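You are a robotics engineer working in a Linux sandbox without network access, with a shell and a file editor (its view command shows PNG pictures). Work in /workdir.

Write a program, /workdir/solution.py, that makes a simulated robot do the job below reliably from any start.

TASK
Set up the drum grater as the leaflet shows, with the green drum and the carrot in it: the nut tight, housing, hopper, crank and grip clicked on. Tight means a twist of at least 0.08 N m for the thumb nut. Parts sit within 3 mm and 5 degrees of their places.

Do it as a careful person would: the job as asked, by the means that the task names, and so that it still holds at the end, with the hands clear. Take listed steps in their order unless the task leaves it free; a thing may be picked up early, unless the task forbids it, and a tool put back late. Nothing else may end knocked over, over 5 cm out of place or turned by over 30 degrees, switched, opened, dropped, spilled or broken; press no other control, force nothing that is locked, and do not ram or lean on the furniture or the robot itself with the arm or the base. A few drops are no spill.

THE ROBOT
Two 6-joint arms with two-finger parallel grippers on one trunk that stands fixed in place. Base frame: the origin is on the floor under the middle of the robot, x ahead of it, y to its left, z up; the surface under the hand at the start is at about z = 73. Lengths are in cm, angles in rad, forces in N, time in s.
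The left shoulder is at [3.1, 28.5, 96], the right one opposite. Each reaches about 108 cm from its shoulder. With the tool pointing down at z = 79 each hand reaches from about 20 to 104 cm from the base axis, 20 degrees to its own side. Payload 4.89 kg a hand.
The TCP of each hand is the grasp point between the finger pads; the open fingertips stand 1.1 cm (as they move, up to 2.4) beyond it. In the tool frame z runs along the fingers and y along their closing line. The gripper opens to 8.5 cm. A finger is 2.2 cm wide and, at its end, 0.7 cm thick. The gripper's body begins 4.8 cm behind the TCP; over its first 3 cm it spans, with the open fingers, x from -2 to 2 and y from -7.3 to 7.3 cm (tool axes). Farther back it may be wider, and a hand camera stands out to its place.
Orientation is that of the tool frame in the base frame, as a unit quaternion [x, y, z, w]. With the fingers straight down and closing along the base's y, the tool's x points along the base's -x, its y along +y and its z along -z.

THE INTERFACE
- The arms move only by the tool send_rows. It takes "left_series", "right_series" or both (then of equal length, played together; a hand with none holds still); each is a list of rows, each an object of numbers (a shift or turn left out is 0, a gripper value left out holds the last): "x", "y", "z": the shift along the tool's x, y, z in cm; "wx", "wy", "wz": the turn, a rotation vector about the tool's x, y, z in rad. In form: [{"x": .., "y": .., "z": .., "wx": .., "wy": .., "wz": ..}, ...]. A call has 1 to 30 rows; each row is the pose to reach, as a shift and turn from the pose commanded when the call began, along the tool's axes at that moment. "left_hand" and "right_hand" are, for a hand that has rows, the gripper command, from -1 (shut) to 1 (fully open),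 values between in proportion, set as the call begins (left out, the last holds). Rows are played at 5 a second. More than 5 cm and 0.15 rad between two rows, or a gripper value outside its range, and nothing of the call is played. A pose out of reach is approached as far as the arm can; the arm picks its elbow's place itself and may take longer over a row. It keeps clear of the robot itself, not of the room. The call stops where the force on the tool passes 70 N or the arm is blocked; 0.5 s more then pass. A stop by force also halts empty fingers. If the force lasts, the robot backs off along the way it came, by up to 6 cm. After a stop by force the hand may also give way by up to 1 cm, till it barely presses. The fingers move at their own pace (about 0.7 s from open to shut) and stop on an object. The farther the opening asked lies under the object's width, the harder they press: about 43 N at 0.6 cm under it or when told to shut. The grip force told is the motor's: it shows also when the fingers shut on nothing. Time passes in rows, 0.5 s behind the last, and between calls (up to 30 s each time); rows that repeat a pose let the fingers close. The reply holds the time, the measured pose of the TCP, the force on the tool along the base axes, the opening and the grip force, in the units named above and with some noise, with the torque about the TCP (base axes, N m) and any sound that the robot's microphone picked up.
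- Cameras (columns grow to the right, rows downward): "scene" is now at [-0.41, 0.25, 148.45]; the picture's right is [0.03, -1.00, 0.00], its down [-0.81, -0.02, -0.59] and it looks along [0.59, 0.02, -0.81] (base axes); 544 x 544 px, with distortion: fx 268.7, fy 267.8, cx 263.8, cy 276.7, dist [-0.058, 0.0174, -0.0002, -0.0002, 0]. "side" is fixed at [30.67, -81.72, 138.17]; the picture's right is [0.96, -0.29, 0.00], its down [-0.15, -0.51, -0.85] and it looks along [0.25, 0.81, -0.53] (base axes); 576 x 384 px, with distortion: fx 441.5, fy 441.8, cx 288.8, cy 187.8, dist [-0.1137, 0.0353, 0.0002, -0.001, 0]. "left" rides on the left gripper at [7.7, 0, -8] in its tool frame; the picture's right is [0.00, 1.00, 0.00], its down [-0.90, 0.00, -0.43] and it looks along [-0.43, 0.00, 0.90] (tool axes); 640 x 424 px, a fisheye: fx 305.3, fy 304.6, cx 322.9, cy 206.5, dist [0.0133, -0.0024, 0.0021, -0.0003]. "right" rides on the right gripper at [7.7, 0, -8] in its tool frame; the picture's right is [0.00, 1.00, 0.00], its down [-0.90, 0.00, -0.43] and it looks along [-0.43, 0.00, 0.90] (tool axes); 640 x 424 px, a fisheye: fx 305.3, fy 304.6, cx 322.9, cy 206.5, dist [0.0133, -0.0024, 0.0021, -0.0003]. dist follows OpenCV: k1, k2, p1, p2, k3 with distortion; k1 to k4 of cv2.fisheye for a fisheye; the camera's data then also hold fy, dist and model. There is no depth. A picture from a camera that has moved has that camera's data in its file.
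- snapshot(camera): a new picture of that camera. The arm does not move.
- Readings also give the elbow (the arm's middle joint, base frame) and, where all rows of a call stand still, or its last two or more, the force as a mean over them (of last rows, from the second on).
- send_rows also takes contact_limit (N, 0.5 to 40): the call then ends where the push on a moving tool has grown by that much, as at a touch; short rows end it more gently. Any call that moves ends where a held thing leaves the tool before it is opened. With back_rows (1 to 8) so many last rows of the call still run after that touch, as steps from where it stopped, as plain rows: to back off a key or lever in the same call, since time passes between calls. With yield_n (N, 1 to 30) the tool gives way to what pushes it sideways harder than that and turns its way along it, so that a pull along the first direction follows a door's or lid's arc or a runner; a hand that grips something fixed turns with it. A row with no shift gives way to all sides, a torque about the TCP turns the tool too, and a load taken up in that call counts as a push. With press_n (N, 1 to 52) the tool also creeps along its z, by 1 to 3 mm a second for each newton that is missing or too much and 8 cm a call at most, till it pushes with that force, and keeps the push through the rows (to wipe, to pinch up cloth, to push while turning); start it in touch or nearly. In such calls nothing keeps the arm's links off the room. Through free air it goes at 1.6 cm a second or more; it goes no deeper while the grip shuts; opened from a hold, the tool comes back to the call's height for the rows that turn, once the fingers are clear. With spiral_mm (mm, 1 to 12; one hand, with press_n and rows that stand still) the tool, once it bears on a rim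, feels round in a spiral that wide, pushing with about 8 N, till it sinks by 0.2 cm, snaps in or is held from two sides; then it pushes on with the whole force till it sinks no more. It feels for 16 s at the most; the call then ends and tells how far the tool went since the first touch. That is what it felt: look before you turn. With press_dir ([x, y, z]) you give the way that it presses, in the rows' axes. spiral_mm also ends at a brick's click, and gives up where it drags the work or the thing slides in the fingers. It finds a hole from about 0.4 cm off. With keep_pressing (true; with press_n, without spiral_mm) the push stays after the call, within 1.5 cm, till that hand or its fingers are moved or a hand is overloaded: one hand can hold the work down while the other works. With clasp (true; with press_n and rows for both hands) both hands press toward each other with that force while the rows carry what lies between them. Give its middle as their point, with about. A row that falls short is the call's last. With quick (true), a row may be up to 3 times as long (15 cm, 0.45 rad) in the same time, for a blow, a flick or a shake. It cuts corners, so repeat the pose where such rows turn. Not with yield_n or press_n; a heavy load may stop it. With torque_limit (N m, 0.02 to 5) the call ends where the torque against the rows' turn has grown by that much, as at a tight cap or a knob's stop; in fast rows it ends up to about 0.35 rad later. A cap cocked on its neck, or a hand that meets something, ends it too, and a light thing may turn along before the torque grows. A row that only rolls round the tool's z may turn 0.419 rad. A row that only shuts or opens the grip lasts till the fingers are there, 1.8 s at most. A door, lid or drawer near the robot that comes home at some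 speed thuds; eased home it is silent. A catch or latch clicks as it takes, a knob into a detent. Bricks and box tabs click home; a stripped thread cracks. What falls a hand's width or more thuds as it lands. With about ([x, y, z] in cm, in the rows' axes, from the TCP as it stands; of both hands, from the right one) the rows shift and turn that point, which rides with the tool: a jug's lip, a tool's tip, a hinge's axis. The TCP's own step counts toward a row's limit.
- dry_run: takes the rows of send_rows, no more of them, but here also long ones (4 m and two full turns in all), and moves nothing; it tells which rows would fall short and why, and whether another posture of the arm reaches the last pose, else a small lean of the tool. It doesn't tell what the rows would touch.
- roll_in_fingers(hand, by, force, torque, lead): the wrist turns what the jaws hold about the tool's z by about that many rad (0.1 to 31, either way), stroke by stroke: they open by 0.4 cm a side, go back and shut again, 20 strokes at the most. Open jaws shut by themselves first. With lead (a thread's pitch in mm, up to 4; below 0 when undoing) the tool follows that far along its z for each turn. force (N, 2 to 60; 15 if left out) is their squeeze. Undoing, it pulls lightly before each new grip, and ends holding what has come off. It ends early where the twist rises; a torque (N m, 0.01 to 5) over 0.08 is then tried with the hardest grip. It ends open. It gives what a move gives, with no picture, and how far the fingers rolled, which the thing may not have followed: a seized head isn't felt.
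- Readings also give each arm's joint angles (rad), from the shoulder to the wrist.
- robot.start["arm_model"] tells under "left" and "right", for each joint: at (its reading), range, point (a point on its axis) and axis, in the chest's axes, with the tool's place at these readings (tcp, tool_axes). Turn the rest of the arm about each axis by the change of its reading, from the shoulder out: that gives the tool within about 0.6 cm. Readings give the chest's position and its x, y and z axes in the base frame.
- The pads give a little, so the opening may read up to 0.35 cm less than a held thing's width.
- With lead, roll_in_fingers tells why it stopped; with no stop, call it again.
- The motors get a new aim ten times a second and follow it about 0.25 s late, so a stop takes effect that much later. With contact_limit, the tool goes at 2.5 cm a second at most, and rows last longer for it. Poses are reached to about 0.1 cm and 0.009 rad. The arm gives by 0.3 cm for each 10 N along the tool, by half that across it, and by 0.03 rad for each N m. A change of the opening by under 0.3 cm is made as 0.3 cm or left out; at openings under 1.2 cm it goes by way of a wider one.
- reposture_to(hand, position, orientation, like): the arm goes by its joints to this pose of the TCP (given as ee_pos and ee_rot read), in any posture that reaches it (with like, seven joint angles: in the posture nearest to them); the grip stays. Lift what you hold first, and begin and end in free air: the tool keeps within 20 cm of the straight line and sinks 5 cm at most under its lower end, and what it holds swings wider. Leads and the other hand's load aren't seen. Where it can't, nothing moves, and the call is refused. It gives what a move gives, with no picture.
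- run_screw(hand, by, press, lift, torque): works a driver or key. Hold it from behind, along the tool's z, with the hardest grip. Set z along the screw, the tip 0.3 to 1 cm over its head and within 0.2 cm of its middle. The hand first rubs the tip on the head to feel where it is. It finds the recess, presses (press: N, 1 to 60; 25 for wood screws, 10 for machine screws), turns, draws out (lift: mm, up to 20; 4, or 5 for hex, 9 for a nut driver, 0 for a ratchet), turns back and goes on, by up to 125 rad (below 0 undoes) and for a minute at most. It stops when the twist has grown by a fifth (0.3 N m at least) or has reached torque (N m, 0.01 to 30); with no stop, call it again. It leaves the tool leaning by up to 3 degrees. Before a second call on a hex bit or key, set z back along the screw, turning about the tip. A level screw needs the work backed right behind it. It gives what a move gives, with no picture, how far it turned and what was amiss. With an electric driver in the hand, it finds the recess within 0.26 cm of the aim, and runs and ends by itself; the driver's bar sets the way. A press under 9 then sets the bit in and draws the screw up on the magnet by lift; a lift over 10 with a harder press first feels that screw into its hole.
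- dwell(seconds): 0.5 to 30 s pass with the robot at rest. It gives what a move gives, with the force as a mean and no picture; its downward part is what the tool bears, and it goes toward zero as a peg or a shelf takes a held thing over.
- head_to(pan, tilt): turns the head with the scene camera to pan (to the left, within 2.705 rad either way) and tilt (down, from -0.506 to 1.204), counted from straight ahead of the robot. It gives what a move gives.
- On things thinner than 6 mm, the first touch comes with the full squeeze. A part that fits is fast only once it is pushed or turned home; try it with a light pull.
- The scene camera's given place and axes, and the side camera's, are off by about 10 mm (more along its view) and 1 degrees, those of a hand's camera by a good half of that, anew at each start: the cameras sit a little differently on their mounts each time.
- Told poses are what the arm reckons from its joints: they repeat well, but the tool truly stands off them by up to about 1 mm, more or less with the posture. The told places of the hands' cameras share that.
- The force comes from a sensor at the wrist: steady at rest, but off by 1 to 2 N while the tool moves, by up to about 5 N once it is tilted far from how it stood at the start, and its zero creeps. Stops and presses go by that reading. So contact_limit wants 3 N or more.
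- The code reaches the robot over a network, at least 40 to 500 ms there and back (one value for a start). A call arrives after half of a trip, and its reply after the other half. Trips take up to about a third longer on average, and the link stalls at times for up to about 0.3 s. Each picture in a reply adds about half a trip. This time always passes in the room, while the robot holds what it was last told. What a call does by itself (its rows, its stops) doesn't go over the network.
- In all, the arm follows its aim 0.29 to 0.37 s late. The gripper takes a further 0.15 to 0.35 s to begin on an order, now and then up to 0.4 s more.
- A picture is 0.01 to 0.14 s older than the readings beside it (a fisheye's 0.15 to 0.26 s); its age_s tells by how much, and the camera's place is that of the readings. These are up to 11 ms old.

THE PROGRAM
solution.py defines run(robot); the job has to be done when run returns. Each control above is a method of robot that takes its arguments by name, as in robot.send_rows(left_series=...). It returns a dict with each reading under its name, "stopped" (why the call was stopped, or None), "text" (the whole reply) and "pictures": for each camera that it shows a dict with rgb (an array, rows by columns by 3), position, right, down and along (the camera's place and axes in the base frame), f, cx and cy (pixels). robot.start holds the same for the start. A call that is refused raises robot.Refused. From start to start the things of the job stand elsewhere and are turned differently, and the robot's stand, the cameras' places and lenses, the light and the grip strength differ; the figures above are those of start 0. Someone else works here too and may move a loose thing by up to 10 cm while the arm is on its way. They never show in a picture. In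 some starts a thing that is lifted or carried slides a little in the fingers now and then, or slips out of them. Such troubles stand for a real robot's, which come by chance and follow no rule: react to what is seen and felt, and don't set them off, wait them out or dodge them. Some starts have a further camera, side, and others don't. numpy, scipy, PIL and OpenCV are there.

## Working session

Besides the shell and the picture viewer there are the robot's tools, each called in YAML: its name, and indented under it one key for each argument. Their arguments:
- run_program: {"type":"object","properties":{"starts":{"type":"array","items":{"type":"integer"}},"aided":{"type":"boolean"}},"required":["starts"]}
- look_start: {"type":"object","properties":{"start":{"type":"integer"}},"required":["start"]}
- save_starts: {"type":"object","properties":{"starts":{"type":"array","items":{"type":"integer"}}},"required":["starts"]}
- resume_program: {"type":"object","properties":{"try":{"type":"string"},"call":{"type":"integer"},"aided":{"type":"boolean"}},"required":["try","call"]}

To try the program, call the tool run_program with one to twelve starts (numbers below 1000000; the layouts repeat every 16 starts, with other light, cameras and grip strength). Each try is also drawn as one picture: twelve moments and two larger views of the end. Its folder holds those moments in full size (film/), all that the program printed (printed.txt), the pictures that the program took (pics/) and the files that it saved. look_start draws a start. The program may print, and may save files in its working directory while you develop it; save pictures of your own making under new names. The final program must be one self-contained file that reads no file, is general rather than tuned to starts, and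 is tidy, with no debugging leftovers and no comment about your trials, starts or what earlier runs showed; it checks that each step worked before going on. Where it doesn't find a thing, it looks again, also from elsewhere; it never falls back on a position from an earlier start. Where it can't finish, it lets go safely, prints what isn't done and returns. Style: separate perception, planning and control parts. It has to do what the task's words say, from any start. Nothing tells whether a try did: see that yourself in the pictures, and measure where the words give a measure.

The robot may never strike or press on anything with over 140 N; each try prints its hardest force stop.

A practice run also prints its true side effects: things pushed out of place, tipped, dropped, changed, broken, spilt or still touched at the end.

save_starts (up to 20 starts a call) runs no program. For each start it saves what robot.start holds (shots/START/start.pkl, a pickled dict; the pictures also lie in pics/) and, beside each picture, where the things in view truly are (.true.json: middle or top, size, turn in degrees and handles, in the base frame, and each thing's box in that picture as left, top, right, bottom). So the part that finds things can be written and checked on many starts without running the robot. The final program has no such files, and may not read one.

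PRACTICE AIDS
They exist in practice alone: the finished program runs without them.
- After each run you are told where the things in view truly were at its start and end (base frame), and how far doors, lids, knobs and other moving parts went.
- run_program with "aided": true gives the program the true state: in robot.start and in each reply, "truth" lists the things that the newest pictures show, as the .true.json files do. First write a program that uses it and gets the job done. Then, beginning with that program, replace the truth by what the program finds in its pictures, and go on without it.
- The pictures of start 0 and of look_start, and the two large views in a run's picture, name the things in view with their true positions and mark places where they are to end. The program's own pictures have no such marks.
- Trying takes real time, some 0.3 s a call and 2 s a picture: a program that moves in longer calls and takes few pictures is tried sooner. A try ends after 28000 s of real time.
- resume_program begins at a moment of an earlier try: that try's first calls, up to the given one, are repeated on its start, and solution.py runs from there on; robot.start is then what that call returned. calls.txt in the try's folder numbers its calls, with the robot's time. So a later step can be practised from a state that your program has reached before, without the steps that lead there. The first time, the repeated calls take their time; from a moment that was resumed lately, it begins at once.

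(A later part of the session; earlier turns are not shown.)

```bash
cd /workdir && cat src/42_world.py src/44_grasp.py src/40_kin.py
```

```text
TABLE_HEIGHT = 73.0
PARKED = {hand: pose(axes(-Z, -X), (42, 44 * side, 106)) for hand, side in zip(HANDS, (1, -1))}


class World:
    """What is known about where things are."""

    def __init__(self, start):
        self.arms = {hand: Arm(start, hand) for hand in HANDS}
        self.joints, self.tools, self.gaps = {}, {}, {}
        self.held = {hand: None for hand in HANDS}   # (name, the part's pose in the tool frame)
        self.steadying = False                       # whether the left hand holds the drum still in the housing
        self.poses = {}
        self.fitted = ['stand']
        self.balked = []                             # (hand, tool pose) that a hand has failed to reach or to grip at
        self.level = TABLE_HEIGHT + BOARD_THICK
        self.board = None                            # the stand's first pose, which tells where the board lies

    @property
    def stand(self):
        return self.poses['stand']

    def busy(self, hand):
        return bool(self.held[hand]) or hand == 'left' and self.steadying

    def holder(self, name):
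        return next((hand for hand, held in self.held.items() if held and held[0] == name), None)

    def posed(self, hold):
        """A copy of the world in which a hand has a hold."""
        world = copy.copy(self)
        world.joints = {**self.joints, hold.hand: self.arms[hold.hand].solve(hold.tool)[0]}
        world.gaps = {**self.gaps, hold.hand: hold.grasp.width}
        return world

    def off_board(self, points):
        """How far points lie outside the board's outline; below zero on the board."""
        return (np.abs(carry(inverse(self.board), points)[..., :2] - BOARD_MIDDLE) - BOARD_HALF).max(axis=-1)

    def off_plate(self, points):
        """The same for the stand's plate."""
        return (np.abs(carry(inverse(self.stand), points)[..., :2] - PLATE_MIDDLE) - PLATE_HALF).max(axis=-1)

    def ground(self, points):
        """The height of the board, the table or the robot's trunk under points."""
        if self.board is None:
            return np.full(points.shape[:-1], self.level + 10)
        height = self.level - BOARD_THICK * (self.off_board(points) > 0.25)
        return np.where(points[..., 0] < 20, 81.0, height)

    def levels(self, spot, reach):
        """The heights on which a thing within reach of a spot may lie."""
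        point = np.array([*spot, self.level])
        outside = self.off_board(point)
        return [self.level + rise for rise, near in ((0, outside < reach), (-BOARD_THICK, outside > -reach),
                                                     (PLATE_TOP, self.off_plate(point) < reach / 2)) if near]

    def things(self, without=()):
        """(shape, pose) of everything that is not in a hand."""
        return [(SHAPES[name.split(':')[0]], T) for name, T in self.poses.items() if name not in without]

    def racks(self):
        return [name for name in self.poses if ':' in name]

    def blockers(self, *names):
        """(shape, pose) of the things whose form is known well enough to tell what they hide of some parts."""
        carried = [(SHAPES[held[0]], self.tools[hand] @ held[1]) for hand, held in self.held.items() if held and held[0] not in names]
        return self.things([*names, 'pot', *self.racks()]) + carried

    def where(self, name):
        """The pose of a part, whether it lies somewhere or is in a hand."""
        hand = self.holder(name)
        return self.tools[hand] @ self.held[hand][1] if hand else self.poses[name]

    def move(self, name, T):
        """Notes a new pose of a part; what is fitted to it goes along."""
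        change = T @ inverse(self.poses[name])
        self.poses[name] = T
        for part in self.fitted[1:]:
            if SEATS[part].base == name:
                self.move(part, change @ self.poses[part])


def arm_balls(arm, q):
    """The tool's poses, and balls (centres, radii) that cover the arm up to the gripper, for rows of joint angles."""
    T, points = arm.forward(q)
    base, elbow, end, first, second = points.transpose(1, 0, 2)
    across, link = (first - end) / arm.aside, (second - first) / arm.wrist
    z = T[:, :3, 2]
    chains = [(base + 13.8 * across, elbow + 13.8 * across, 7, 6.2), (elbow, end, 9, 5.0),
              (end - 2 * across, first, 5, 4.2), (first - 2 * link, second, 5, 4.1),
              (second - 3.3 * z, second + 11.5 * z, 7, 4.05)]
    centres = np.stack([a + share * (b - a) for a, b, n, _ in chains for share in np.linspace(0, 1, n)], axis=1)
    return T, centres, np.concatenate([np.full(n, r) for _, _, n, r in chains])


def box_distance(points, boxes):
    """How far points in the tool frame are from the nearest of some boxes; below zero inside one."""
    nearest = np.full(len(points), np.inf)
    for T, size in boxes:
        out = np.abs((points - T[:3, 3]) @ T[:3, :3]) - size
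        nearest = np.minimum(nearest, np.linalg.norm(np.maximum(out, 0), axis=1) + np.minimum(out.max(axis=1), 0))
    return nearest


@functools.lru_cache(maxsize=None)
def gripper_corners(gap):
    return np.concatenate([carry(T, BOX_CORNERS * size) for T, size in gripper_boxes(gap)])


@functools.lru_cache(maxsize=None)
def gripper_skin(gap):
    lattice = np.array(list(itertools.product(np.linspace(-1, 1, 3), np.linspace(-1, 1, 3), np.linspace(-1, 1, 5))))
    return np.concatenate([carry(T, lattice * size) for T, size in gripper_boxes(gap)])


class Space:
    """The room that one arm has, with the other arm as it stands or, if that is empty and may make way, parked."""

    FAR = 4.0

    def __init__(self, world, hand, without=(), making_way=False):
        self.world, self.hand, self.arm = world, hand, world.arms[hand]
        second = other(hand)
        held, joints = world.held[second], world.joints[second]
        if making_way and not world.busy(second):
            joints = world.arms[second].solve(PARKED[second])
        (T,), (self.balls,), self.radii = arm_balls(world.arms[second], joints)
        clouds = [carry(where, shape.skin) for shape, where in world.things(without)]
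        clouds.append(carry(T, gripper_skin(round(world.gaps[second], 1))))
        if held and held[0] not in without:
            clouds.append(carry(T @ held[1], SHAPES[held[0]].skin))
        self.points = np.concatenate(clouds)
        self.tree = cKDTree(self.points)

    def clearance(self, q, gap, load=None):
        """The least distance to anything, for rows of joint angles; the arm's links count 1 cm less.

        A load is (name, pose in the tool frame)."""
        q = np.atleast_2d(q)
        room = np.full(len(q), -1.0)
        valid = np.nonzero(~np.isnan(q).any(axis=1))[0]
        if len(valid):
            room[valid] = self._clearance(q[valid], round(gap, 1), load)
        return room

    def _clearance(self, q, gap, load):
        T, centres, radii = arm_balls(self.arm, q)
        boxes, corners = gripper_boxes(gap), gripper_corners(gap)
        if load:
            skin = SHAPES[load[0]].skin
            carried = carry(load[1], skin[::1 + len(skin) // 150])
            corners = np.concatenate([corners, carried])
        corners = corners @ T[:, :3, :3].transpose(0, 2, 1) + T[:, None, :3, 3]
        links = np.minimum(self.tree.query(centres, distance_upper_bound=12)[0], centres[..., 2] - self.world.ground(centres))
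        room = np.minimum((corners[..., 2] - self.world.ground(corners)).min(axis=1), (links - radii).min(axis=1) - 1)
        rim = corners[:, ::3]
        room = np.minimum(room, self._between(centres, radii, self.balls, self.radii) - 2)
        room = np.minimum(room, self._between(rim, 0, self.balls, self.radii) - 1.5)
        room = np.minimum(room, self._between(rim, 0, centres[:, :19], radii[:19]) - 1)
        room = np.minimum(room, self._between(centres[:, 26:], radii[26:], centres[:, :14], radii[:14]) - 1)
        if load:
            room = np.minimum(room, self.tree.query(corners[:, -len(carried):], distance_upper_bound=self.FAR)[0].min(axis=1))
        for i in np.nonzero(room > 0)[0]:
            near = self.points[self.tree.query_ball_point(carry(T[i], -5.0 * Z), 15)]
            near = (near - T[i, :3, 3]) @ T[i, :3, :3]
            near = near[(np.abs(near[:, 1]) < 10) & (near[:, 2] < 5) & (np.abs(near[:, 0]) < np.where(near[:, 2] < -5.4, 12.5, 4.5))]
            room[i] = min(room[i], box_distance(near, boxes).min(initial=2.5))
        return np.minimum(room, 2.5)

    def fingers_blocked(self, tools, gap):
        """A quick test that finds most of the tool poses in which a finger lies in something."""
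        cores = np.array(list(itertools.product((-0.72, 0.72), (gap / 2 + 0.38, -gap / 2 - 0.38),
                                                fingertip(gap) - np.array([0.38, 1.4, 3.0]))))
        cores = cores @ tools[:, :3, :3].transpose(0, 2, 1) + tools[:, None, :3, 3]
        room = np.minimum(self.tree.query(cores, distance_upper_bound=1)[0], cores[..., 2] - self.world.ground(cores))
        return room.min(axis=1) < 0.42

    @staticmethod
    def _between(centres, radii, others, other_radii):
        gaps = np.linalg.norm(centres[:, :, None] - others[..., None, :, :], axis=3) - other_radii
        return (gaps.min(axis=2) - radii).min(axis=1)

    def along(self, ways, gap, load=None):
        """The least clearance along each of several ways (arrays of tool poses), and the joint angles at their starts."""
        ways = np.asarray(ways)
        q = self.arm.solve(ways).reshape(len(ways), -1, 6)
        steady = np.abs(np.diff(q, axis=1)).max(axis=(1, 2), initial=0) < 0.9
        room = np.where(steady & ~np.isnan(q).any(axis=(1, 2)), np.inf, -1.0)
        for i in range(q.shape[1]):
            room[room > 0] = np.minimum(room[room > 0], self.clearance(q[room > 0, i], gap, load))
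        return room, q[:, 0]


def strain(q):
    """How awkward postures are: a stretched elbow, a wrist near its singular line or its ends."""
    q = np.atleast_2d(q)
    return (3 * np.maximum(0, 0.7 - q[:, 2]) + 2 * np.maximum(0, 0.35 - np.abs(np.sin(q[:, 4])))
            + 0.6 * np.maximum(0, np.abs(q[:, 5]) - 2.2) + 0.3 * np.maximum(0, np.abs(q[:, 3] - 1.8) - 1.4))


def tightness(room):
    """The cost of moving with so little clearance."""
    return np.interp(room, (0.05, 0.2, 0.6), (2.0, 0.6, 0))


def joint_line(arm, a, b, fineness=1.0):
    """Joint angles from a (left out) to b, spaced as the arm's rows may be."""
    count = max(1, int(np.ceil(np.abs(b - a).max() / 0.16 * fineness)))
    while True:
        q = a + np.linspace(0, 1, count + 1)[:, None] * (b - a)
        T = arm.forward(q)[0]
        steps = np.array([apart(A, B) for A, B in zip(T, T[1:])]).max(axis=0) / [4.4, 0.135] * fineness
        if steps.max() <= 1:
            return q[1:]
        count = max(count + 1, int(count * steps.max()))


def plan_path(space, start, goal, gap, load, margin):
    """Postures that lead from start to goal (straight lines in joint space between them), or None."""
    arm = space.arm
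    ends = space.clearance([start, goal], gap, load)
    end_points = arm.forward([start, goal])[0][:, :3, 3]

    def free(a, b):
        q = joint_line(arm, a, b, 2.5)
        away = np.linalg.norm(arm.forward(q)[0][:, None, :3, 3] - end_points, axis=2)
        needed = np.minimum(margin, (ends - 0.1 + 0.2 * away).min(axis=1))
        return all((space.clearance(q[k::3], gap, load) >= needed[k::3]).all() for k in range(min(3, len(q))))

    def ways_out(q):
        T = arm.forward(q)[0][0]
        out = [arm.solve(shift(0, 0, up) @ T @ shift(0, 0, -back))[0]
               for up, back in ((6, 0), (0, 6), (12, 0), (8, 7), (20, 0))]
        return [q] + [o for o in out if not np.isnan(o).any() and free(q, o)]

    if free(start, goal):
        return [goal]
    firsts, lasts = ways_out(start), ways_out(goal)
    pairs = sorted(itertools.product(firsts, lasts), key=lambda p: np.linalg.norm(np.diff([start, *p, goal], axis=0), axis=1).sum())
    for a, b in pairs[1:]:
        if free(a, b):
            return [a, b, goal]
    chain = grow_trees(arm, [[start, q] for q in firsts], [[goal, q] for q in lasts], free)
    path = []
    while chain and len(chain) > 1:
        chain = chain[next((k for k in range(len(chain) - 1, 1, -1) if free(chain[0], chain[k])), 1):]
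        path.append(chain[0])
    return path or None


def grow_trees(arm, forward, backward, free):
    """Grows chains of postures from both ends by random free steps until two meet; gives the joined chain, or None."""
    random, trees = np.random.default_rng(0), (forward, backward)
    weights = np.array([1, 1, 0.8, 0.4, 0.4, 0.25])
    start, goal = forward[0][0], backward[0][0]

    def nearest(tree, q):
        return min(tree, key=lambda chain: np.linalg.norm(weights * (chain[-1] - q)))

    for n, spread in enumerate(np.linspace(0.1, 0.5, 900)):
        aim = start + random.uniform() * (goal - start) + random.normal(0, spread, 6) / np.sqrt(weights)
        aim[1] -= 0.5 * spread
        chain = nearest(trees[n % 2], aim)
        q = chain[-1] + (aim - chain[-1]) * min(1, 0.35 / np.linalg.norm(weights * (aim - chain[-1])))
        if q[4] > 0.25 and np.allclose(arm.solve(arm.forward(q)[0])[0], q, atol=1e-3) and free(chain[-1], q):
            trees[n % 2].append(chain + [q])
            meeting = nearest(trees[1 - n % 2], q)
            if free(q, meeting[-1]):
                return (chain + [q] + meeting[::-1])[::-1 if n % 2 else 1]
    return None


def roomiest_way(space, tool, gap, load):
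    """The pose a few cm from a cramped one that the tool best moves straight to."""
    ways = np.array([[shift(d * direction) @ tool for d in (1, 2, 3, 4)] for direction in sphere(50) if direction[2] > -0.1])
    room = space.clearance(space.arm.solve(ways), gap, load).reshape(len(ways), -1)
    return ways[room.sum(axis=1).argmax(), -1]


def lifting_way(world, name):
    """The direction in which a loose part is taken off its place: straight up, unless something hangs over it."""
    skin = carry(world.poses[name], SHAPES[name].skin)
    tree = cKDTree(np.concatenate([carry(T, shape.skin) for shape, T in world.things([name])]))

    def cost(way):
        room = tree.query(skin[::1 + len(skin) // 400] + np.arange(1, 4.5, 0.5)[:, None, None] * way, distance_upper_bound=1)[0].min()
        return tightness(room - 0.1) + 0.5 * (1 - way[2])

    return min([Z] + [-slanted(heading * DEG, slant * DEG) for slant in (30, 55, 75) for heading in range(0, 360, 45)], key=cost)


def camera_at(point, direction, distance, roll=0.0):
    """The tool pose whose camera looks at a point along a direction, with the tool as upright as it can be."""
    along = unit(direction)
    heading = along - Z * along[2]
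    camera = pose(axes(along, np.cross(unit(heading) + Z, along)), point - along * distance)
    return camera @ turn(Z * roll) @ inverse(MOUNT)


def slanted(heading, slant):
    """The downward direction that leans by a slant toward a heading."""
    return np.array([np.cos(heading) * np.sin(slant), np.sin(heading) * np.sin(slant), -np.cos(slant)])


class Grasp:
    """A way to hold a part: the tool's pose in the part's frame, and the part's width between the pads."""

    def __init__(self, tool, width, tilt, cost):
        self.tool, self.width, self.tilt, self.cost = tool, width, tilt, cost

    def opening(self, slack):
        return min(WIDEST, self.width + slack)

    def resembles(self, grasp):
        return self.width == grasp.width and angle_between(self.tool[:3, 2], grasp.tool[:3, 2]) < 20 * DEG


def pinches(point, closing, approach, width, tilts, depths, cost=0.0, sides=(0.0,)):
    """Grasps at a point, tilted about the closing line, with the fingertips some depth past the point."""
    closing, grasps = unit(closing), []
    for tilt, depth, side, flip in itertools.product(tilts, depths, sides, (1, -1)):
        z = turn(closing * tilt * DEG)[:3, :3] @ unit(approach)
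        x = np.cross(closing, z)
        tcp = np.array(point) - z * (fingertip(width) - depth) + x * side * np.sign(tilt)
        if tilt or not side:
            grasps.append(Grasp(pose(axes(z, x * flip), tcp), width, abs(tilt),
                                cost + 0.6 * (1 - depth / depths[0]) + 0.5 * abs(side)))
    return grasps


@functools.lru_cache(maxsize=None)
def grasps_of(name):
    """The grasps of a part, up to turns that leave it the same, in which only the pads touch it."""
    every, half = range(-165, 181, 15), range(-90, 91, 15)
    wall = unit([0.36, 0, 0.93])
    grasps = {
        'bowl': lambda: (pinches([4.02, 0, 3.15], np.cross(Y, wall), -wall, 0.4, (0, 15, -15, 30, -30), (0.9,))
                         + pinches([0, 0, 0.9], Y, Z, 7.0, (0, 15, -15), (0.5,), 3.0)),
        'housing': lambda: ([g for c in (X, Y) for z in (6.4, 5.0) for g in
                             pinches([0, 0, z], c, -Z, 3.96, range(-135, 136, 15), (1.3, 0.7), 0.2 * (6.4 - z))]
                            + pinches([0.48, 0, -4.2], X, Z, 3.66, range(-120, 121, 15), (0.8,), 1.0)
                            + [g for c in (Y, Z) for x in (-3.3, 3.65) for g in
                               pinches([x, 0, 0], c, -X * np.sign(x), 6.04, range(-90, 91, 30), (1.0,), 1.0)]),
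        'drum': lambda: [g for a in np.arange(-45, 45, 7.5) * DEG for c in [np.array([-np.sin(a), np.cos(a), 0])] for g in (
            pinches([0, 0, -0.2], c, np.cross(c, Z), 5.76, (0,), (1.3,))
            + pinches([0, 0, 0.45], c, Z, 5.76, (0, 30, -30, 60, -60), (0.45,), 0.8, (0, 0.6, -0.6))
            + pinches([0, 0, 4.5], c, np.cross(c, Z), 5.18, (0, 30, -30), (1.0,), 1.0))],
        'bush': lambda: (pinches([0, 0, 1.3], Y, -Z, 3.18, every, (0.26,), 0, (0, 0.7, -0.7))
                         + pinches([0, 0, 1.2], Y, -Z, 3.18, every, (0.7,), 0.3)
                         + pinches([0, 0, 0.35], Y, Z, 2.3, (0, 15, -15), (0.3,), 0.5)
                         + pinches([0, 0, 0.8], Z, -X, 1.59, (0,), (0.9,), 1.0)),
        'crank': lambda: (pinches([0, 0, 0.65], Y, -Z, 1.96, every, (0.42, 0.2), 0, (0, 0.7, -0.7))
                          + pinches([3.4, 0, 0.35], Y, -Z, 0.98, every, (0.2,), 1.5)
                          + pinches([3.4, 0, 0.35], Z, -Y, 0.7, every, (0.4,), 1.5)),
        'nut': lambda: (pinches([0, 0, 0.7], Y, -Z, 2.84, every, (0.4, 0.2), 0, (0, 0.7, -0.7))
                        + pinches([0, 0, 0.87], Z, -X, 1.75, (0,), (0.9,), 1.0)),
        'grip': lambda: pinches([0, 0, 2.0], Y, -Z, 2.14, every, (0.7, 0.35)),
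        'hopper': lambda: (pinches([0, 0, 3.4], Y, -Z, 5.8, every, (1.2, 0.7))
                           + pinches([0, 0, 0.6], Y, Z, 4.68, range(-60, 61, 15), (0.5,), 0.5)
                           + pinches([0, 2.58, 3.0], unit([0, 0.956, -0.293]), [0, -0.293, -0.956], 0.35, (0, 20, -20), (0.7,), 1.5)),
        'carrot': lambda: (pinches([0, 0, 2.9], Y, -Z, 2.86, half, (0.6,))
                           + pinches([0, 0, 1.8], Y, -Z, 2.86, every, (0.9, 0.5), 0.5)),
        'pusher': lambda: (pinches([0, 0, 5.3], Y, -Z, 3.18, half, (0.9, 0.5))
                           + [g for c in (Y, X + Y) for g in pinches([0, 0, 7.5], c, -Z, 2.64, (0,), (0.8,), 0.3)]
                           + pinches([0, 0, 3.3], Y, -Z, 3.18, every, (0.9,), 0.5)),
    }[name]()
    skin = SHAPES[name].skin

    def only_pads(g):
        local = carry(inverse(g.tool), skin)
        return (box_distance(local, gripper_boxes(round(g.width, 1))[4:]).min() > 0.15
                and box_distance(local, gripper_boxes(round(g.opening(1.0), 1))).min() > 0.05)

    return [g for g in grasps if only_pads(g)]


def pushes_on(name):
    """Grasps that make a part click on without trusting to friction.

    The fingers' ends stand just short of its rim or hub; the grip is squeezed together with the crank."""
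    return {
        'housing': lambda: (pinches([0.48, 0, 8.24], Y, -Z, 2.93, (0,), (-0.4,))
                            + pinches([0, 0, 8.24], X, -Z, 2.93, (0,), (-0.4,), 0.5)),
        'hopper': lambda: pinches([0, 0, 3.57], Y, -Z, 4.8, (0,), (-0.4,)),
        'crank': lambda: [g for tilt in (15, 30, 45, 60) for c in (Y, X + Y, X - Y, X) for g in
                          pinches([0, 0, 1.19], c, -Z, 1.25, (tilt, -tilt), (-0.5,), tilt / 60, (1.1,))],
        'grip': lambda: pinches([0, 0, 1.43], Z, -X, 4.3, (0,), (0.9,)),
    }[name]()


def twins(name):
    folds = SHAPES[name].folds
    return np.array([turn(Z * 2 * np.pi * k / folds) for k in range(folds)])


# ---------------------------------------------------------------- planning

HANDS = ('left', 'right')


def other(hand):
    return HANDS[hand == 'left']


class Arm:
    """The kinematics of one six-joint arm. The left arm is the right one's mirror image."""

    def __init__(self, start, hand):
        model = start['arm_model'][hand]
        used = [0, 1, 3, 4, 5, 6]
        self.mirror = np.array([1.0, 1.0 if hand == 'right' else -1.0, 1.0])
        points = np.array(model['point'])[used] * self.mirror
        across = np.array([-np.sin(model['at'][0]), np.cos(model['at'][0]), 0])
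        self.base = points[0] + np.array(start['chest position']) * self.mirror
        self.upper, self.fore = (np.linalg.norm(np.cross(points[i + 1] - points[i], across)) for i in (1, 2))
        self.aside = (points[4] - points[0]) @ across
        tcp, tool_z = np.array(model['tcp']) * self.mirror, np.array(model['tool_axes'][2]) * self.mirror
        self.hand = (tcp - points[4]) @ tool_z
        self.wrist = np.linalg.norm(tcp - self.hand * tool_z - points[4])
        self.low, self.high = np.array(model['range'])[used].T
        self.high[4] = 2.5   # bent farther, the hand may meet the forearm

    def forward(self, q):
        """For rows of joint angles, the tool's poses and the points where the links meet."""
        q = np.atleast_2d(q)
        c, s = np.cos(q[:, 0]), np.sin(q[:, 0])
        ahead, across = np.column_stack([c, s, 0 * c]), np.column_stack([-s, c, 0 * c])

        def leaning(angle):
            return ahead * np.sin(angle)[:, None] + Z * np.cos(angle)[:, None]

        elbow = self.base + self.upper * leaning(q[:, 1])
        end = elbow + self.fore * leaning(q[:, 1] + q[:, 2])
        link = leaning(q[:, 1] + q[:, 2] - q[:, 3] + np.pi / 2)
        first = end + self.aside * across
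        second = first + self.wrist * link
        z = across * np.cos(q[:, 4:5]) + np.cross(across, link) * np.sin(q[:, 4:5])
        x = -link * np.cos(q[:, 5:6]) - np.cross(z, link) * np.sin(q[:, 5:6])
        T = np.zeros((len(q), 4, 4))
        T[:, :3, 0], T[:, :3, 2], T[:, :3, 3] = x * self.mirror, z * self.mirror, (second + self.hand * z) * self.mirror
        T[:, :3, 1], T[:, 3, 3] = np.cross(T[:, :3, 2], T[:, :3, 0]), 1
        return T, np.stack([self.base + 0 * elbow, elbow, end, first, second], axis=1) * self.mirror

    def solve(self, T, wrist=1):
        """Joint angles for tool poses, with the wrist bent either way (1 or -1); NaN if out of reach."""
        T = np.reshape(T, (-1, 4, 4))
        x, z = T[:, :3, 0] * self.mirror, T[:, :3, 2] * self.mirror
        second = T[:, :3, 3] * self.mirror - self.hand * z - self.base
        with np.errstate(invalid='ignore', divide='ignore'):
            pan = np.arctan2(second[:, 1], second[:, 0]) - np.arcsin(self.aside / np.hypot(second[:, 0], second[:, 1]))
            c, s = np.cos(pan), np.sin(pan)
            ahead, across = np.column_stack([c, s, 0 * c]), np.column_stack([-s, c, 0 * c])
            link = np.cross(z, across)
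            link *= wrist / np.linalg.norm(link, axis=1, keepdims=True)
            first = second - self.wrist * link
            out, up = np.sum(first * ahead, axis=1), first[:, 2]
            elbow = np.arccos((out ** 2 + up ** 2 - self.upper ** 2 - self.fore ** 2) / (2 * self.upper * self.fore))
            lift = np.arctan2(out, up) - np.arctan2(self.fore * np.sin(elbow), self.upper + self.fore * np.cos(elbow))
            pitch = lift + elbow - np.arctan2(-link[:, 2], np.sum(link * ahead, axis=1))
            pitch = (pitch - self.low[3]) % (2 * np.pi) + self.low[3]
            bend = wrist * np.arccos(np.clip(np.sum(z * across, axis=1), -1, 1))
            roll = np.arctan2(-np.sum(x * np.cross(z, link), axis=1), -np.sum(x * link, axis=1))
            q = np.column_stack([pan, lift, elbow, pitch, bend, roll])
            spare = np.array([0.05, 0.05, 0.2, 0.05, 0.05, 0.05])
            q[~np.all((q > self.low + spare) & (q < self.high - spare), axis=1)] = np.nan
        return q
```

```bash
cd /workdir && cat src/46_transfer.py; cat dev/sv.py dev/lib.py dev/sub.py dev/log.sh
```

```text
class Seat:
    """The place of a part: on which other part, where on it, and how it goes there.

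    The part moves along its own z axis, in the given sense, and overlaps its base over the last 'lead' cm.
    It may have to click in, or be let go some cm above its place."""

    def __init__(self, base, at, lead, sense=-1, clicks=False, drop=0.0, play=0.35, hands=HANDS):
        self.base, self.at, self.lead, self.sense = base, at, lead, sense
        self.clicks, self.drop, self.play, self.hands = clicks, drop, play, hands

    def home(self, world):
        base = world.where(self.base)
        if self.base == 'drum':
            base = nearest_twin('drum', base, SEATS['drum'].home(world))
        return base @ self.at

    def release(self, world):
        """The pose at which the fingers let the part go."""
        return self.home(world) @ shift(0, 0, self.drop)

    def way(self, world):
        return self.sense * self.home(world)[:3, 2]

    def miss(self, world, T):
        """How far a pose is from home: short of it along the way, to the side, and in tilt."""
        local = inverse(self.home(world)) @ T
        return -self.sense * local[2, 3], np.hypot(*local[:2, 3]), angle_between(local[:3, 2], Z)

    def begun(self, world, T):
        """Whether a part at this pose is at least partly in its seat."""
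        if self.base not in world.fitted:
            return False
        short, aside, tilt = self.miss(world, T)
        return -0.8 < short < self.lead + self.drop and aside < 0.7 and tilt < 15 * DEG


SEATS = {   # in the leaflet's order
    'bowl': Seat('stand', shift(-7.48, 0, PLATE_TOP), 0.5),
    'housing': Seat('stand', HOUSING_ON_STAND, 1.95, clicks=True),
    'drum': Seat('housing', pose(axes(X, -Z), (-5.2, 0, 0)), 11.6, sense=1, hands=('left',)),
    'bush': Seat('drum', shift(0, 0, 8.85), 3.95, play=0.6, hands=('right',)),
    'crank': Seat('drum', shift(0, 0, 10.6), 2.2, clicks=True, hands=('right',)),
    'nut': Seat('drum', shift(0, 0, 11.8), 1.0, hands=('right',)),
    'grip': Seat('crank', shift(6.4, 0, 0.75), 2.05, clicks=True, hands=('right',)),
    'hopper': Seat('housing', shift(0, 0, 7.04), 1.2, clicks=True),
    'carrot': Seat('housing', shift(0, 0, 2.6), 2.7, drop=5.4, play=0.7),
    'pusher': Seat('housing', shift(0, 0, 6.18), 4.45, play=0.7),
}
BACK_OFF = 5.0    # how far the open hand stands back before and after a hold
STANDOFF = 2.0    # how far a part stands before its base when it is lined up


def seated_pose(world, name):
    """The pose of a part exactly in its seat, turned there as it is now as far as the seat allows."""
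    home, T = SEATS[name].home(world), world.poses[name]
    return home @ turn(Z * roll_to(home, T)) if name in ('drum', 'crank') else nearest_twin(name, home, T)


def true_up(world):
    """Takes the fitted parts to lie exactly in their seats, so that plans do not hang on errors of measurement."""
    for name in world.fitted[1:]:
        world.move(name, seated_pose(world, name))


class Hold:
    """A grasp at one place: the tool's pose there, how wide the fingers may open, and the way that leads the part there."""

    def __init__(self, hand, grasp, tool, opening, part, way=-Z):
        self.hand, self.grasp, self.tool, self.opening, self.part, self.way = hand, grasp, tool, opening, part, way

    def moved_with(self, name, T):
        """The tool's pose for the same hold on the part at a slightly different pose."""
        return nearest_twin(name, T, self.part) @ inverse(self.part) @ self.tool


class Site:
    """All holds of one hand on a part at one pose, by grasp and by twin, with their costs.

    A hold's clearance is checked only when a plan asks for that hold."""

    def __init__(self, space, name, T, way=-Z, travel=4.0, grasps=None, slacks=(2.2, 1.4, 0.9), upright=0.7):
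        self.space, self.T, self.way, self.travel, self.slacks = space, T, way, travel, slacks
        self.grasps = grasps or grasps_of(name)
        self.tools = T @ twins(name) @ np.array([g.tool for g in self.grasps])[:, None]
        q = space.arm.solve(self.tools)
        cost = strain(q) + 0.04 * np.abs(q - space.world.joints[space.hand]).sum(axis=1)
        self.cost = cost.reshape(self.tools.shape[:2]) + upright * (1 + self.tools[..., 2, 2])
        for tools, grasp, cost in zip(self.tools, self.grasps, self.cost):
            lowest = (tools[:, 2, :3] @ gripper_corners(round(grasp.width, 1)).T).min(axis=1) + tools[:, 2, 3]
            cost[np.isnan(cost) | (tools[:, 2, 2] > 0.12) | (lowest < space.world.level - BOARD_THICK)] = np.inf
        for hand, tool in space.world.balked:
            near = np.linalg.norm(self.tools[..., :3, 3] - tool[:3, 3], axis=2) < BACK_OFF + 2
            self.cost += 1.5 * (hand == space.hand) * near * (np.sum(self.tools[..., :3, :3] * tool[:3, :3], axis=(2, 3)) > 2.85)
        self.openings = np.full(self.cost.shape, np.nan)

    def check(self, g):
        """Checks the cheapest hold with a grasp; tells whether that had been done before."""
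        if np.isnan(self.openings[g]).all():
            self.cost[g, self.space.fingers_blocked(self.tools[g], self.grasps[g].width)] = np.inf
        k = self.cost[g].argmin()
        if not np.isnan(self.openings[g, k]):
            return True
        if np.isinf(self.cost[g, k]):
            return False
        grasp, G = self.grasps[g], self.tools[g, k]
        drawn = [shift(-self.way * d) @ G for d in np.linspace(0, self.travel, 2 + int(self.travel / 3))]
        closed = self.space.along([drawn], grasp.width)[0][0]
        options = [(np.inf, 0.0)]
        for slack in self.slacks if closed > 0.05 else ():
            room = self.space.along([[G @ shift(0, 0, -d) for d in (0, BACK_OFF / 2, BACK_OFF)]], grasp.opening(slack))[0][0]
            if room > 0.05:
                options.append((0.4 * (self.slacks[0] - slack) + tightness(min(room, closed)), grasp.opening(slack)))
            if room >= min(0.6, closed):
                break
        extra, self.openings[g, k] = min(options)
        self.cost[g, k] += extra
        return False

    def hold(self, g):
        k = self.cost[g].argmin()
        return Hold(self.space.hand, self.grasps[g], self.tools[g, k], self.openings[g, k], self.T, self.way)

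    def holds(self):
        """(cost, hold) for the free holds, the cheapest first; of grasps that are much alike only the best."""
        extra = np.array([grasp.cost for grasp in self.grasps])
        while np.isfinite((self.cost.min(axis=1) + extra).min()):
            g = (self.cost.min(axis=1) + extra).argmin()
            if self.check(g):
                yield self.cost[g].min() + extra[g], self.hold(g)
                extra[[self.grasps[g].resembles(grasp) for grasp in self.grasps]] = np.inf

    def best(self):
        """The cheapest free hold, or None."""
        return next(self.holds(), (np.inf, None))[1]


def seat_site(space, name, grasps=None, at=None):
    """The holds that bring a part into its seat, or that take it at a pose in which it is there already."""
    seat, world = SEATS[name], space.world
    T, travel = (seat.release(world), seat.lead + STANDOFF) if at is None else (at, 0.0)
    site = Site(space, name, T, seat.way(world), travel, grasps, (1.6, 1.0, 0.5), 0.2)
    drawn_back = strain(space.arm.solve(shift(-site.way * (travel + 1.5)) @ site.tools))
    site.cost += np.nan_to_num(drawn_back, nan=3.0).reshape(site.cost.shape) / 2
    if name == 'nut':   # the farther the hand can turn it, the better
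        reach = np.isfinite(site.cost).mean(axis=1)
        site.cost += (np.array([2.0 * (g.tilt > 5) for g in site.grasps]) + 0.8 / (reach + 0.01) - 0.8)[:, None]
    if name == 'crank':   # it clicks on only under a push through its hub
        site.cost[[g.width < 1.5 for g in site.grasps]] = np.inf
    return site


def push_hold(world, name):
    """The best of pushes_on for a part in its seat, as a hold."""
    without, slacks = (['crank', 'grip'], (2.0, 1.5)) if name == 'grip' else ([name], (0.0,))
    options = []
    for hand in HANDS:
        if not world.busy(hand):
            space = Space(world, hand, without, making_way=True)
            site = Site(space, name, seated_pose(world, name), travel=0.0, grasps=pushes_on(name), slacks=slacks, upright=0.2)
            site.cost[site.tools[..., 2, 0] < -0.1] += 1.0   # better with the camera on top
            options += itertools.islice(site.holds(), 1)
    return min(options, key=lambda option: option[0], default=(np.inf, None))[1]


def resting_poses(world, name, ups=None):
    """(cost, pose) for ways to set a part down, at the roomiest place on each third of the board."""
    shape, poses = SHAPES[name], []
    ups = ups or RESTS[name][:SAFE_RESTS.get(name, 3)]
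    tree = cKDTree(np.concatenate([carry(T, thing.skin)[:, :2] for thing, T in world.things([name])]))
    spots = board_points(world.board)
    room = np.minimum(np.minimum(tree.query(spots[:, :2])[0], 1 - world.off_board(spots)), 10)
    merit = room - 0.05 * np.hypot(spots[:, 0] - 55, spots[:, 1])
    spots = [spots[third[merit[third].argmax()]] for third in np.array_split(np.arange(len(spots)), 3)]
    for spot, (rank, up) in itertools.product(spots, enumerate(ups)):
        level = turn(swing(up, Z) if up[2] > -0.999 else X * np.pi)
        for a in np.arange(0, 2 * np.pi / (shape.folds if abs(up[2]) > 0.999 else 1), np.pi / 4):
            R = (turn(Z * a) @ level)[:3, :3]
            rise = -((shape.corners - shape.centre) @ R[2]).min()
            T = pose(R, spot + Z * rise - R @ shape.centre)
            outline = carry(T, shape.corners)
            if tree.query(outline[:, :2])[0].min() > 1.5 and world.off_board(outline).max() < -0.5:
                poses.append((0.6 * min(rank, 2), T))
    return poses


def resting_hold(space, name, grasp):
    """The best hold for setting down a part that is held with a grasp, if need be just as it hangs, or None."""
    level = [T for _, T in sorted(resting_poses(space.world, name), key=lambda rest: rest[0])]
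    hanging = [shift(0, 0, 0.8) @ T for _, T in resting_poses(space.world, name, [-grasp.tool[:3, 2]])]
    for T in level + hanging:
        hold = Site(space, name, T, grasps=[grasp]).best()
        if hold:
            return hold
    return None


def free_turn(space, tool, axis, centre, opening):
    """How far back and how far on the open hand can turn about an axis, as two angles."""
    ends = []
    for sense in (-1, 1):
        angles = sense * np.arange(0, 5.6, 0.1)
        q = space.arm.solve([shift(axis * 1.0) @ turn(axis * a, centre) @ tool for a in angles])
        fine = (np.abs(np.diff(q, axis=0)).max(axis=1) < 0.35) & (space.clearance(q[1:], opening) > 0.02) & (q[1:, 2] > 0.3)
        ends.append(angles[np.append(fine, False).argmin()])
    return max(ends[0], ends[1] - 5.6), ends[1]


SAFE_RESTS = {'bowl': 1, 'housing': 4, 'drum': 1, 'bush': 2, 'crank': 1, 'nut': 2}
SET_DOWN_COST, HANDOVER_COST = 3.0, 4.0
FACING = {'left': -65 * DEG, 'right': 65 * DEG}   # the headings with which the hands face each other


def showing_poses(world, hand):
    """Tool poses in which a hand holds a part out to the other one, over the free front of the board."""
    spot = carry(world.board, np.array([-4.0, -14.0, 24.0]))
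    return [pose(axes(slanted(FACING[hand], slant * DEG), X), spot) @ turn(Z * roll * DEG)
            for slant, roll in itertools.product((45, 75, 10), (0, 90, 180, 270))]


def plan_handover(world, name, giver, grasp):
    """How the other hand can take a part over for its seat: (cost, the giver's hold, the taker's hold), or None."""
    taker, opening = other(giver), grasp.opening(1.0)
    afterwards = copy.copy(world)
    afterwards.held = {hand: None for hand in HANDS}
    seating = seat_site(Space(afterwards, taker, [name], making_way=True), name)
    wanted = [Grasp(hold.grasp.tool, hold.grasp.width, hold.grasp.tilt, cost) for cost, hold in itertools.islice(seating.holds(), 6)]
    options = []
    for tool in showing_poses(world, giver):
        effort = strain(world.arms[giver].solve(tool))[0]
        if not wanted or not effort < 1.0:
            continue
        show = Hold(giver, grasp, tool, opening, tool @ inverse(grasp.tool))
        site = Site(Space(world.posed(show), taker, [name]), name, show.part, travel=0.0, grasps=wanted, slacks=(1.6, 1.0), upright=0.2)
        site.cost[site.tools[..., :3, 2] @ tool[:3, 2] > 0.35] = np.inf
        cost, take = next(site.holds(), (np.inf, None))
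        if take:
            away = [[tool @ shift(0, 0, -d) for d in (0, BACK_OFF / 2, BACK_OFF)]]
            room = Space(world.posed(take), giver, [name]).along(away, opening)[0][0]
            if room > 0.2:
                options.append((cost + effort + tightness(room), show, take))
    return min(options, key=lambda option: option[0], default=None)


class Routes:
    """The ways in which a part can get from where it lies to its seat: directly, by setting it down, or from hand to hand.

    A place is (cost of stopping there, {hand: site}). Costs start as hopeful guesses and are checked as routes use them."""

    def __init__(self, world, name):
        self.world, self.name = world, name
        self.spaces = {hand: Space(world, hand, [name], making_way=True) for hand in HANDS if not world.busy(hand)}
        self.grasp_costs = np.array([g.cost for g in grasps_of(name)])
        self.places = [self.place(0, world.poses[name], -lifting_way(world, name)),
                       (0, {hand: seat_site(self.spaces[hand], name) for hand in SEATS[name].hands})]
        self.givers = [other(hand) for hand in SEATS[name].hands if other(hand) in self.spaces]
        self.handovers, self.handed_from = {}, {}

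    def place(self, stop, T, way=-Z):
        return stop, {hand: Site(space, self.name, T, way) for hand, space in self.spaces.items()}

    def add_stops(self):
        self.places += [self.place(SET_DOWN_COST + extra, T) for extra, T in resting_poses(self.world, self.name)]

    def handover(self, giver, grasp):
        if (giver, grasp) not in self.handovers:
            self.handovers[giver, grasp] = plan_handover(self.world, self.name, giver, grasp) if len(self.handovers) < 16 else None
        return self.handovers[giver, grasp]

    def check_handover(self, i):
        """Finds the hold by which to take the part from a place in order to hand it over."""
        options = [(np.inf, None)]
        for giver in self.givers:
            for cost, hold in itertools.islice(self.places[i][1][giver].holds(), 5):
                if self.handover(giver, hold.grasp):
                    options.append((cost + HANDOVER_COST + self.handover(giver, hold.grasp)[0], hold))
                    break
        self.handed_from[i] = min(options, key=lambda option: option[0])

    def cheapest(self):
        """The cheapest route's cost and its first move: the hold to take the part by, and where to leave it.

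        That is a hold to set it down by, 'seat' or 'other hand'."""
        while True:
            costs = np.array([[sites[hand].cost.min(axis=1) if hand in sites else self.grasp_costs + np.inf for hand in HANDS]
                              for _, sites in self.places])
            takes = costs + self.grasp_costs
            moves = takes.reshape(len(costs), 1, -1) + costs.reshape(len(costs), -1)
            lengths = moves.min(axis=2) + [stop for stop, _ in self.places]
            handed = takes[:, [hand in self.givers for hand in HANDS]].min(axis=(1, 2), initial=np.inf) + HANDOVER_COST + 1
            for i, (cost, _) in self.handed_from.items():
                handed[i] = cost
            by_hand = handed < lengths[:, 1]
            lengths[by_hand, 1] = handed[by_hand]
            totals, before = dijkstra(np.where(np.isfinite(lengths), lengths + 1e-6, 0), indices=0, return_predecessors=True)
            if not np.isfinite(totals[1]):
                return np.inf, None, None
            checked, to = True, 1
            while to:
                i = before[to]
                if to == 1 and by_hand[i]:
                    if i not in self.handed_from:
                        checked = False
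                        self.check_handover(i)
                    move = self.handed_from[i][1], 'other hand'
                else:
                    hand, g = divmod(moves[i, to].argmin(), len(self.grasp_costs))
                    take, leave = (self.places[k][1][HANDS[hand]] for k in (i, to))
                    checked = all([take.check(g), leave.check(g), checked])
                    move = take.hold(g), 'seat' if to == 1 else leave.hold(g)
                to = i
            if checked:
                return totals[1], *move


def plan_transfer(world, name):
    """The cost of bringing a loose part to its seat, the hold to take it by, and where to leave it."""
    routes = Routes(world, name)
    plan = routes.cheapest()
    if plan[0] > SET_DOWN_COST + 2 and any(site.best() for site in routes.places[0][1].values()):
        routes.add_stops()
        plan = routes.cheapest()
    return plan
exec(open('/workdir/dev/lib.py').read())
def truth(s):
    T={}
    for f in glob.glob(f'/workdir/shots/{s%16}/pics/*.true.json'):
        for t in json.load(open(f))['things']: T[t['name']]=t
    return T
NAMES={'bowl':'catch bowl','drum':'green grating drum','spare drum':'yellow grating drum','bush':'white bush','carrot':'carrot piece','pusher':'wooden pusher','housing':'grater housing','crank':'grater crank','nut':'thumb nut','grip':'black crank grip','hopper':'grater hopper','stand':'grater stand','leaflet':'grater leaflet','pot':'stock pot'}
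def load(s):
    f=glob.glob(f'/workdir/runs/00[56]_start{s}/survey.pkl')[0]
    D=pickle.load(open(f,'rb'))
    mounts={h:Mount() for h in HANDS}
    views=[View(p,mounts[h],round(g,1)) for h,p,g in D['raw']]
    for v,(h,_,_) in zip(views,D['raw']): v.hand=h
    return D,mounts,views
def loadcal(s):
    D,mounts,views=load(s)
    T,err=pickle.load(open(f'/workdir/dev/cal{s}.pkl','rb'))
    for h in mounts: mounts[h].error=err[h]
    for v in views: v.balance(board_points(T))
    w=World(D['start']); w.board=w.poses['stand']=T; w.level=T[2,3]
    for h in HANDS: w.joints[h]=np.array(D['start'][h+'_joint angles'])[[0,1,3,4,5,6]]; w.gaps[h]=8.5
    return w,mounts,views
def loadrun(run,ck='end'):
    R=pickle.load(open(f'/workdir/runs/{run}/raw.pkl','rb')); D=pickle.load(open(f'/workdir/runs/{run}/ck_{ck}.pkl','rb'))
    w=World.__new__(World); w.__dict__.update(D['world']); arms={}
    for h,d in w.arms.items(): arms[h]=Arm.__new__(Arm); arms[h].__dict__.update(d)
    for a in arms.values(): a.high[4]=2.5
    w.__dict__.setdefault('balked',[]); w.arms=arms; mounts={h:Mount() for h in HANDS}
    for h in HANDS: mounts[h].error=R['mounts'][h]
    V={}
    for n,h,p,g in R['raw']:
        V[n]=View(p,mounts[h],round(g,1)); V[n].balance(board_points(w.stand))
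    return w,V
def rel(A,B):
    D=inverse(A)@B; return D[:3,3], (rotation_vector(D)/DEG).round(1)
import glob,pickle,sys,json,time,os
for _f in sorted(glob.glob('/workdir/src/[0-9]*.py')):
    if _f.split('/')[-1][:2]<=os.environ.get('UPTO','99'): exec(compile(open(_f).read(),_f,'exec'))
from PIL import Image
np.set_printoptions(precision=3,suppress=True,linewidth=200)
def overlay(view,items,sz=380,pad=12,centre=None,half=None):
    tr=[Trace(s,T,view,3) for s,T in items]
    px=np.concatenate([t.pixels for t in tr])
    if centre is None:
        if len(px)==0: return np.zeros((sz,sz,3),np.uint8)
        centre=(px.min(0)+px.max(0))/2; half=(px.max(0)-px.min(0)).max()/2+pad
    k=sz/(2*half)
    M=np.array([[k,0,sz/2-k*centre[0]],[0,k,sz/2-k*centre[1]]])
    im=cv2.warpAffine(view.rgb,M,(sz,sz),flags=cv2.INTER_CUBIC)
    for t in tr:
        g,f=t.match(1.0)
        for p,q in zip(t.pixels@M[:,:2].T+M[:,2],f):
            cv2.circle(im,(int(p[0]*16),int(p[1]*16)),18,(0,255,0) if q>.25 else (0,90,255),-1,cv2.LINE_AA,4)
    return im[::-1,::-1].copy()
def sheet(ims,path,cols=5):
    h,w=ims[0].shape[:2]; rows=-(-len(ims)//cols)
    W=np.zeros((rows*h,cols*w,3),np.uint8)
    for i,m in enumerate(ims): W[i//cols*h:i//cols*h+h,i%cols*w:i%cols*w+w]=m
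    Image.fromarray(W).save(path)
def sub(p,*pairs):
    p='/workdir/'+p; s=open(p).read()
    for a,b in pairs:
        assert a in s,(p,a)
        s=s.replace(a,b)
    open(p,'w').write(s)
def between(p,a,b,new):
    p='/workdir/'+p; s=open(p).read(); i=s.index(a); j=s.index(b,i) if b else len(s)
    open(p,'w').write(s[:i]+new+s[j:])
#!/bin/bash
# short log of a run: everything but plain calls
grep -v " pic \(right\|left\)" /workdir/runs/$1/log.txt | awk '/^  #/{ if ($0 ~ /heard|TOUCH|stopped|press_n/) print substr($0,1,215); next} {print substr($0,1,170)}' | sed 's/stopped in row//; s/ hand)/)/; s/press_dir=\[[^]]*\]//; s/contact_limit/cl/; s/  */ /g'
```

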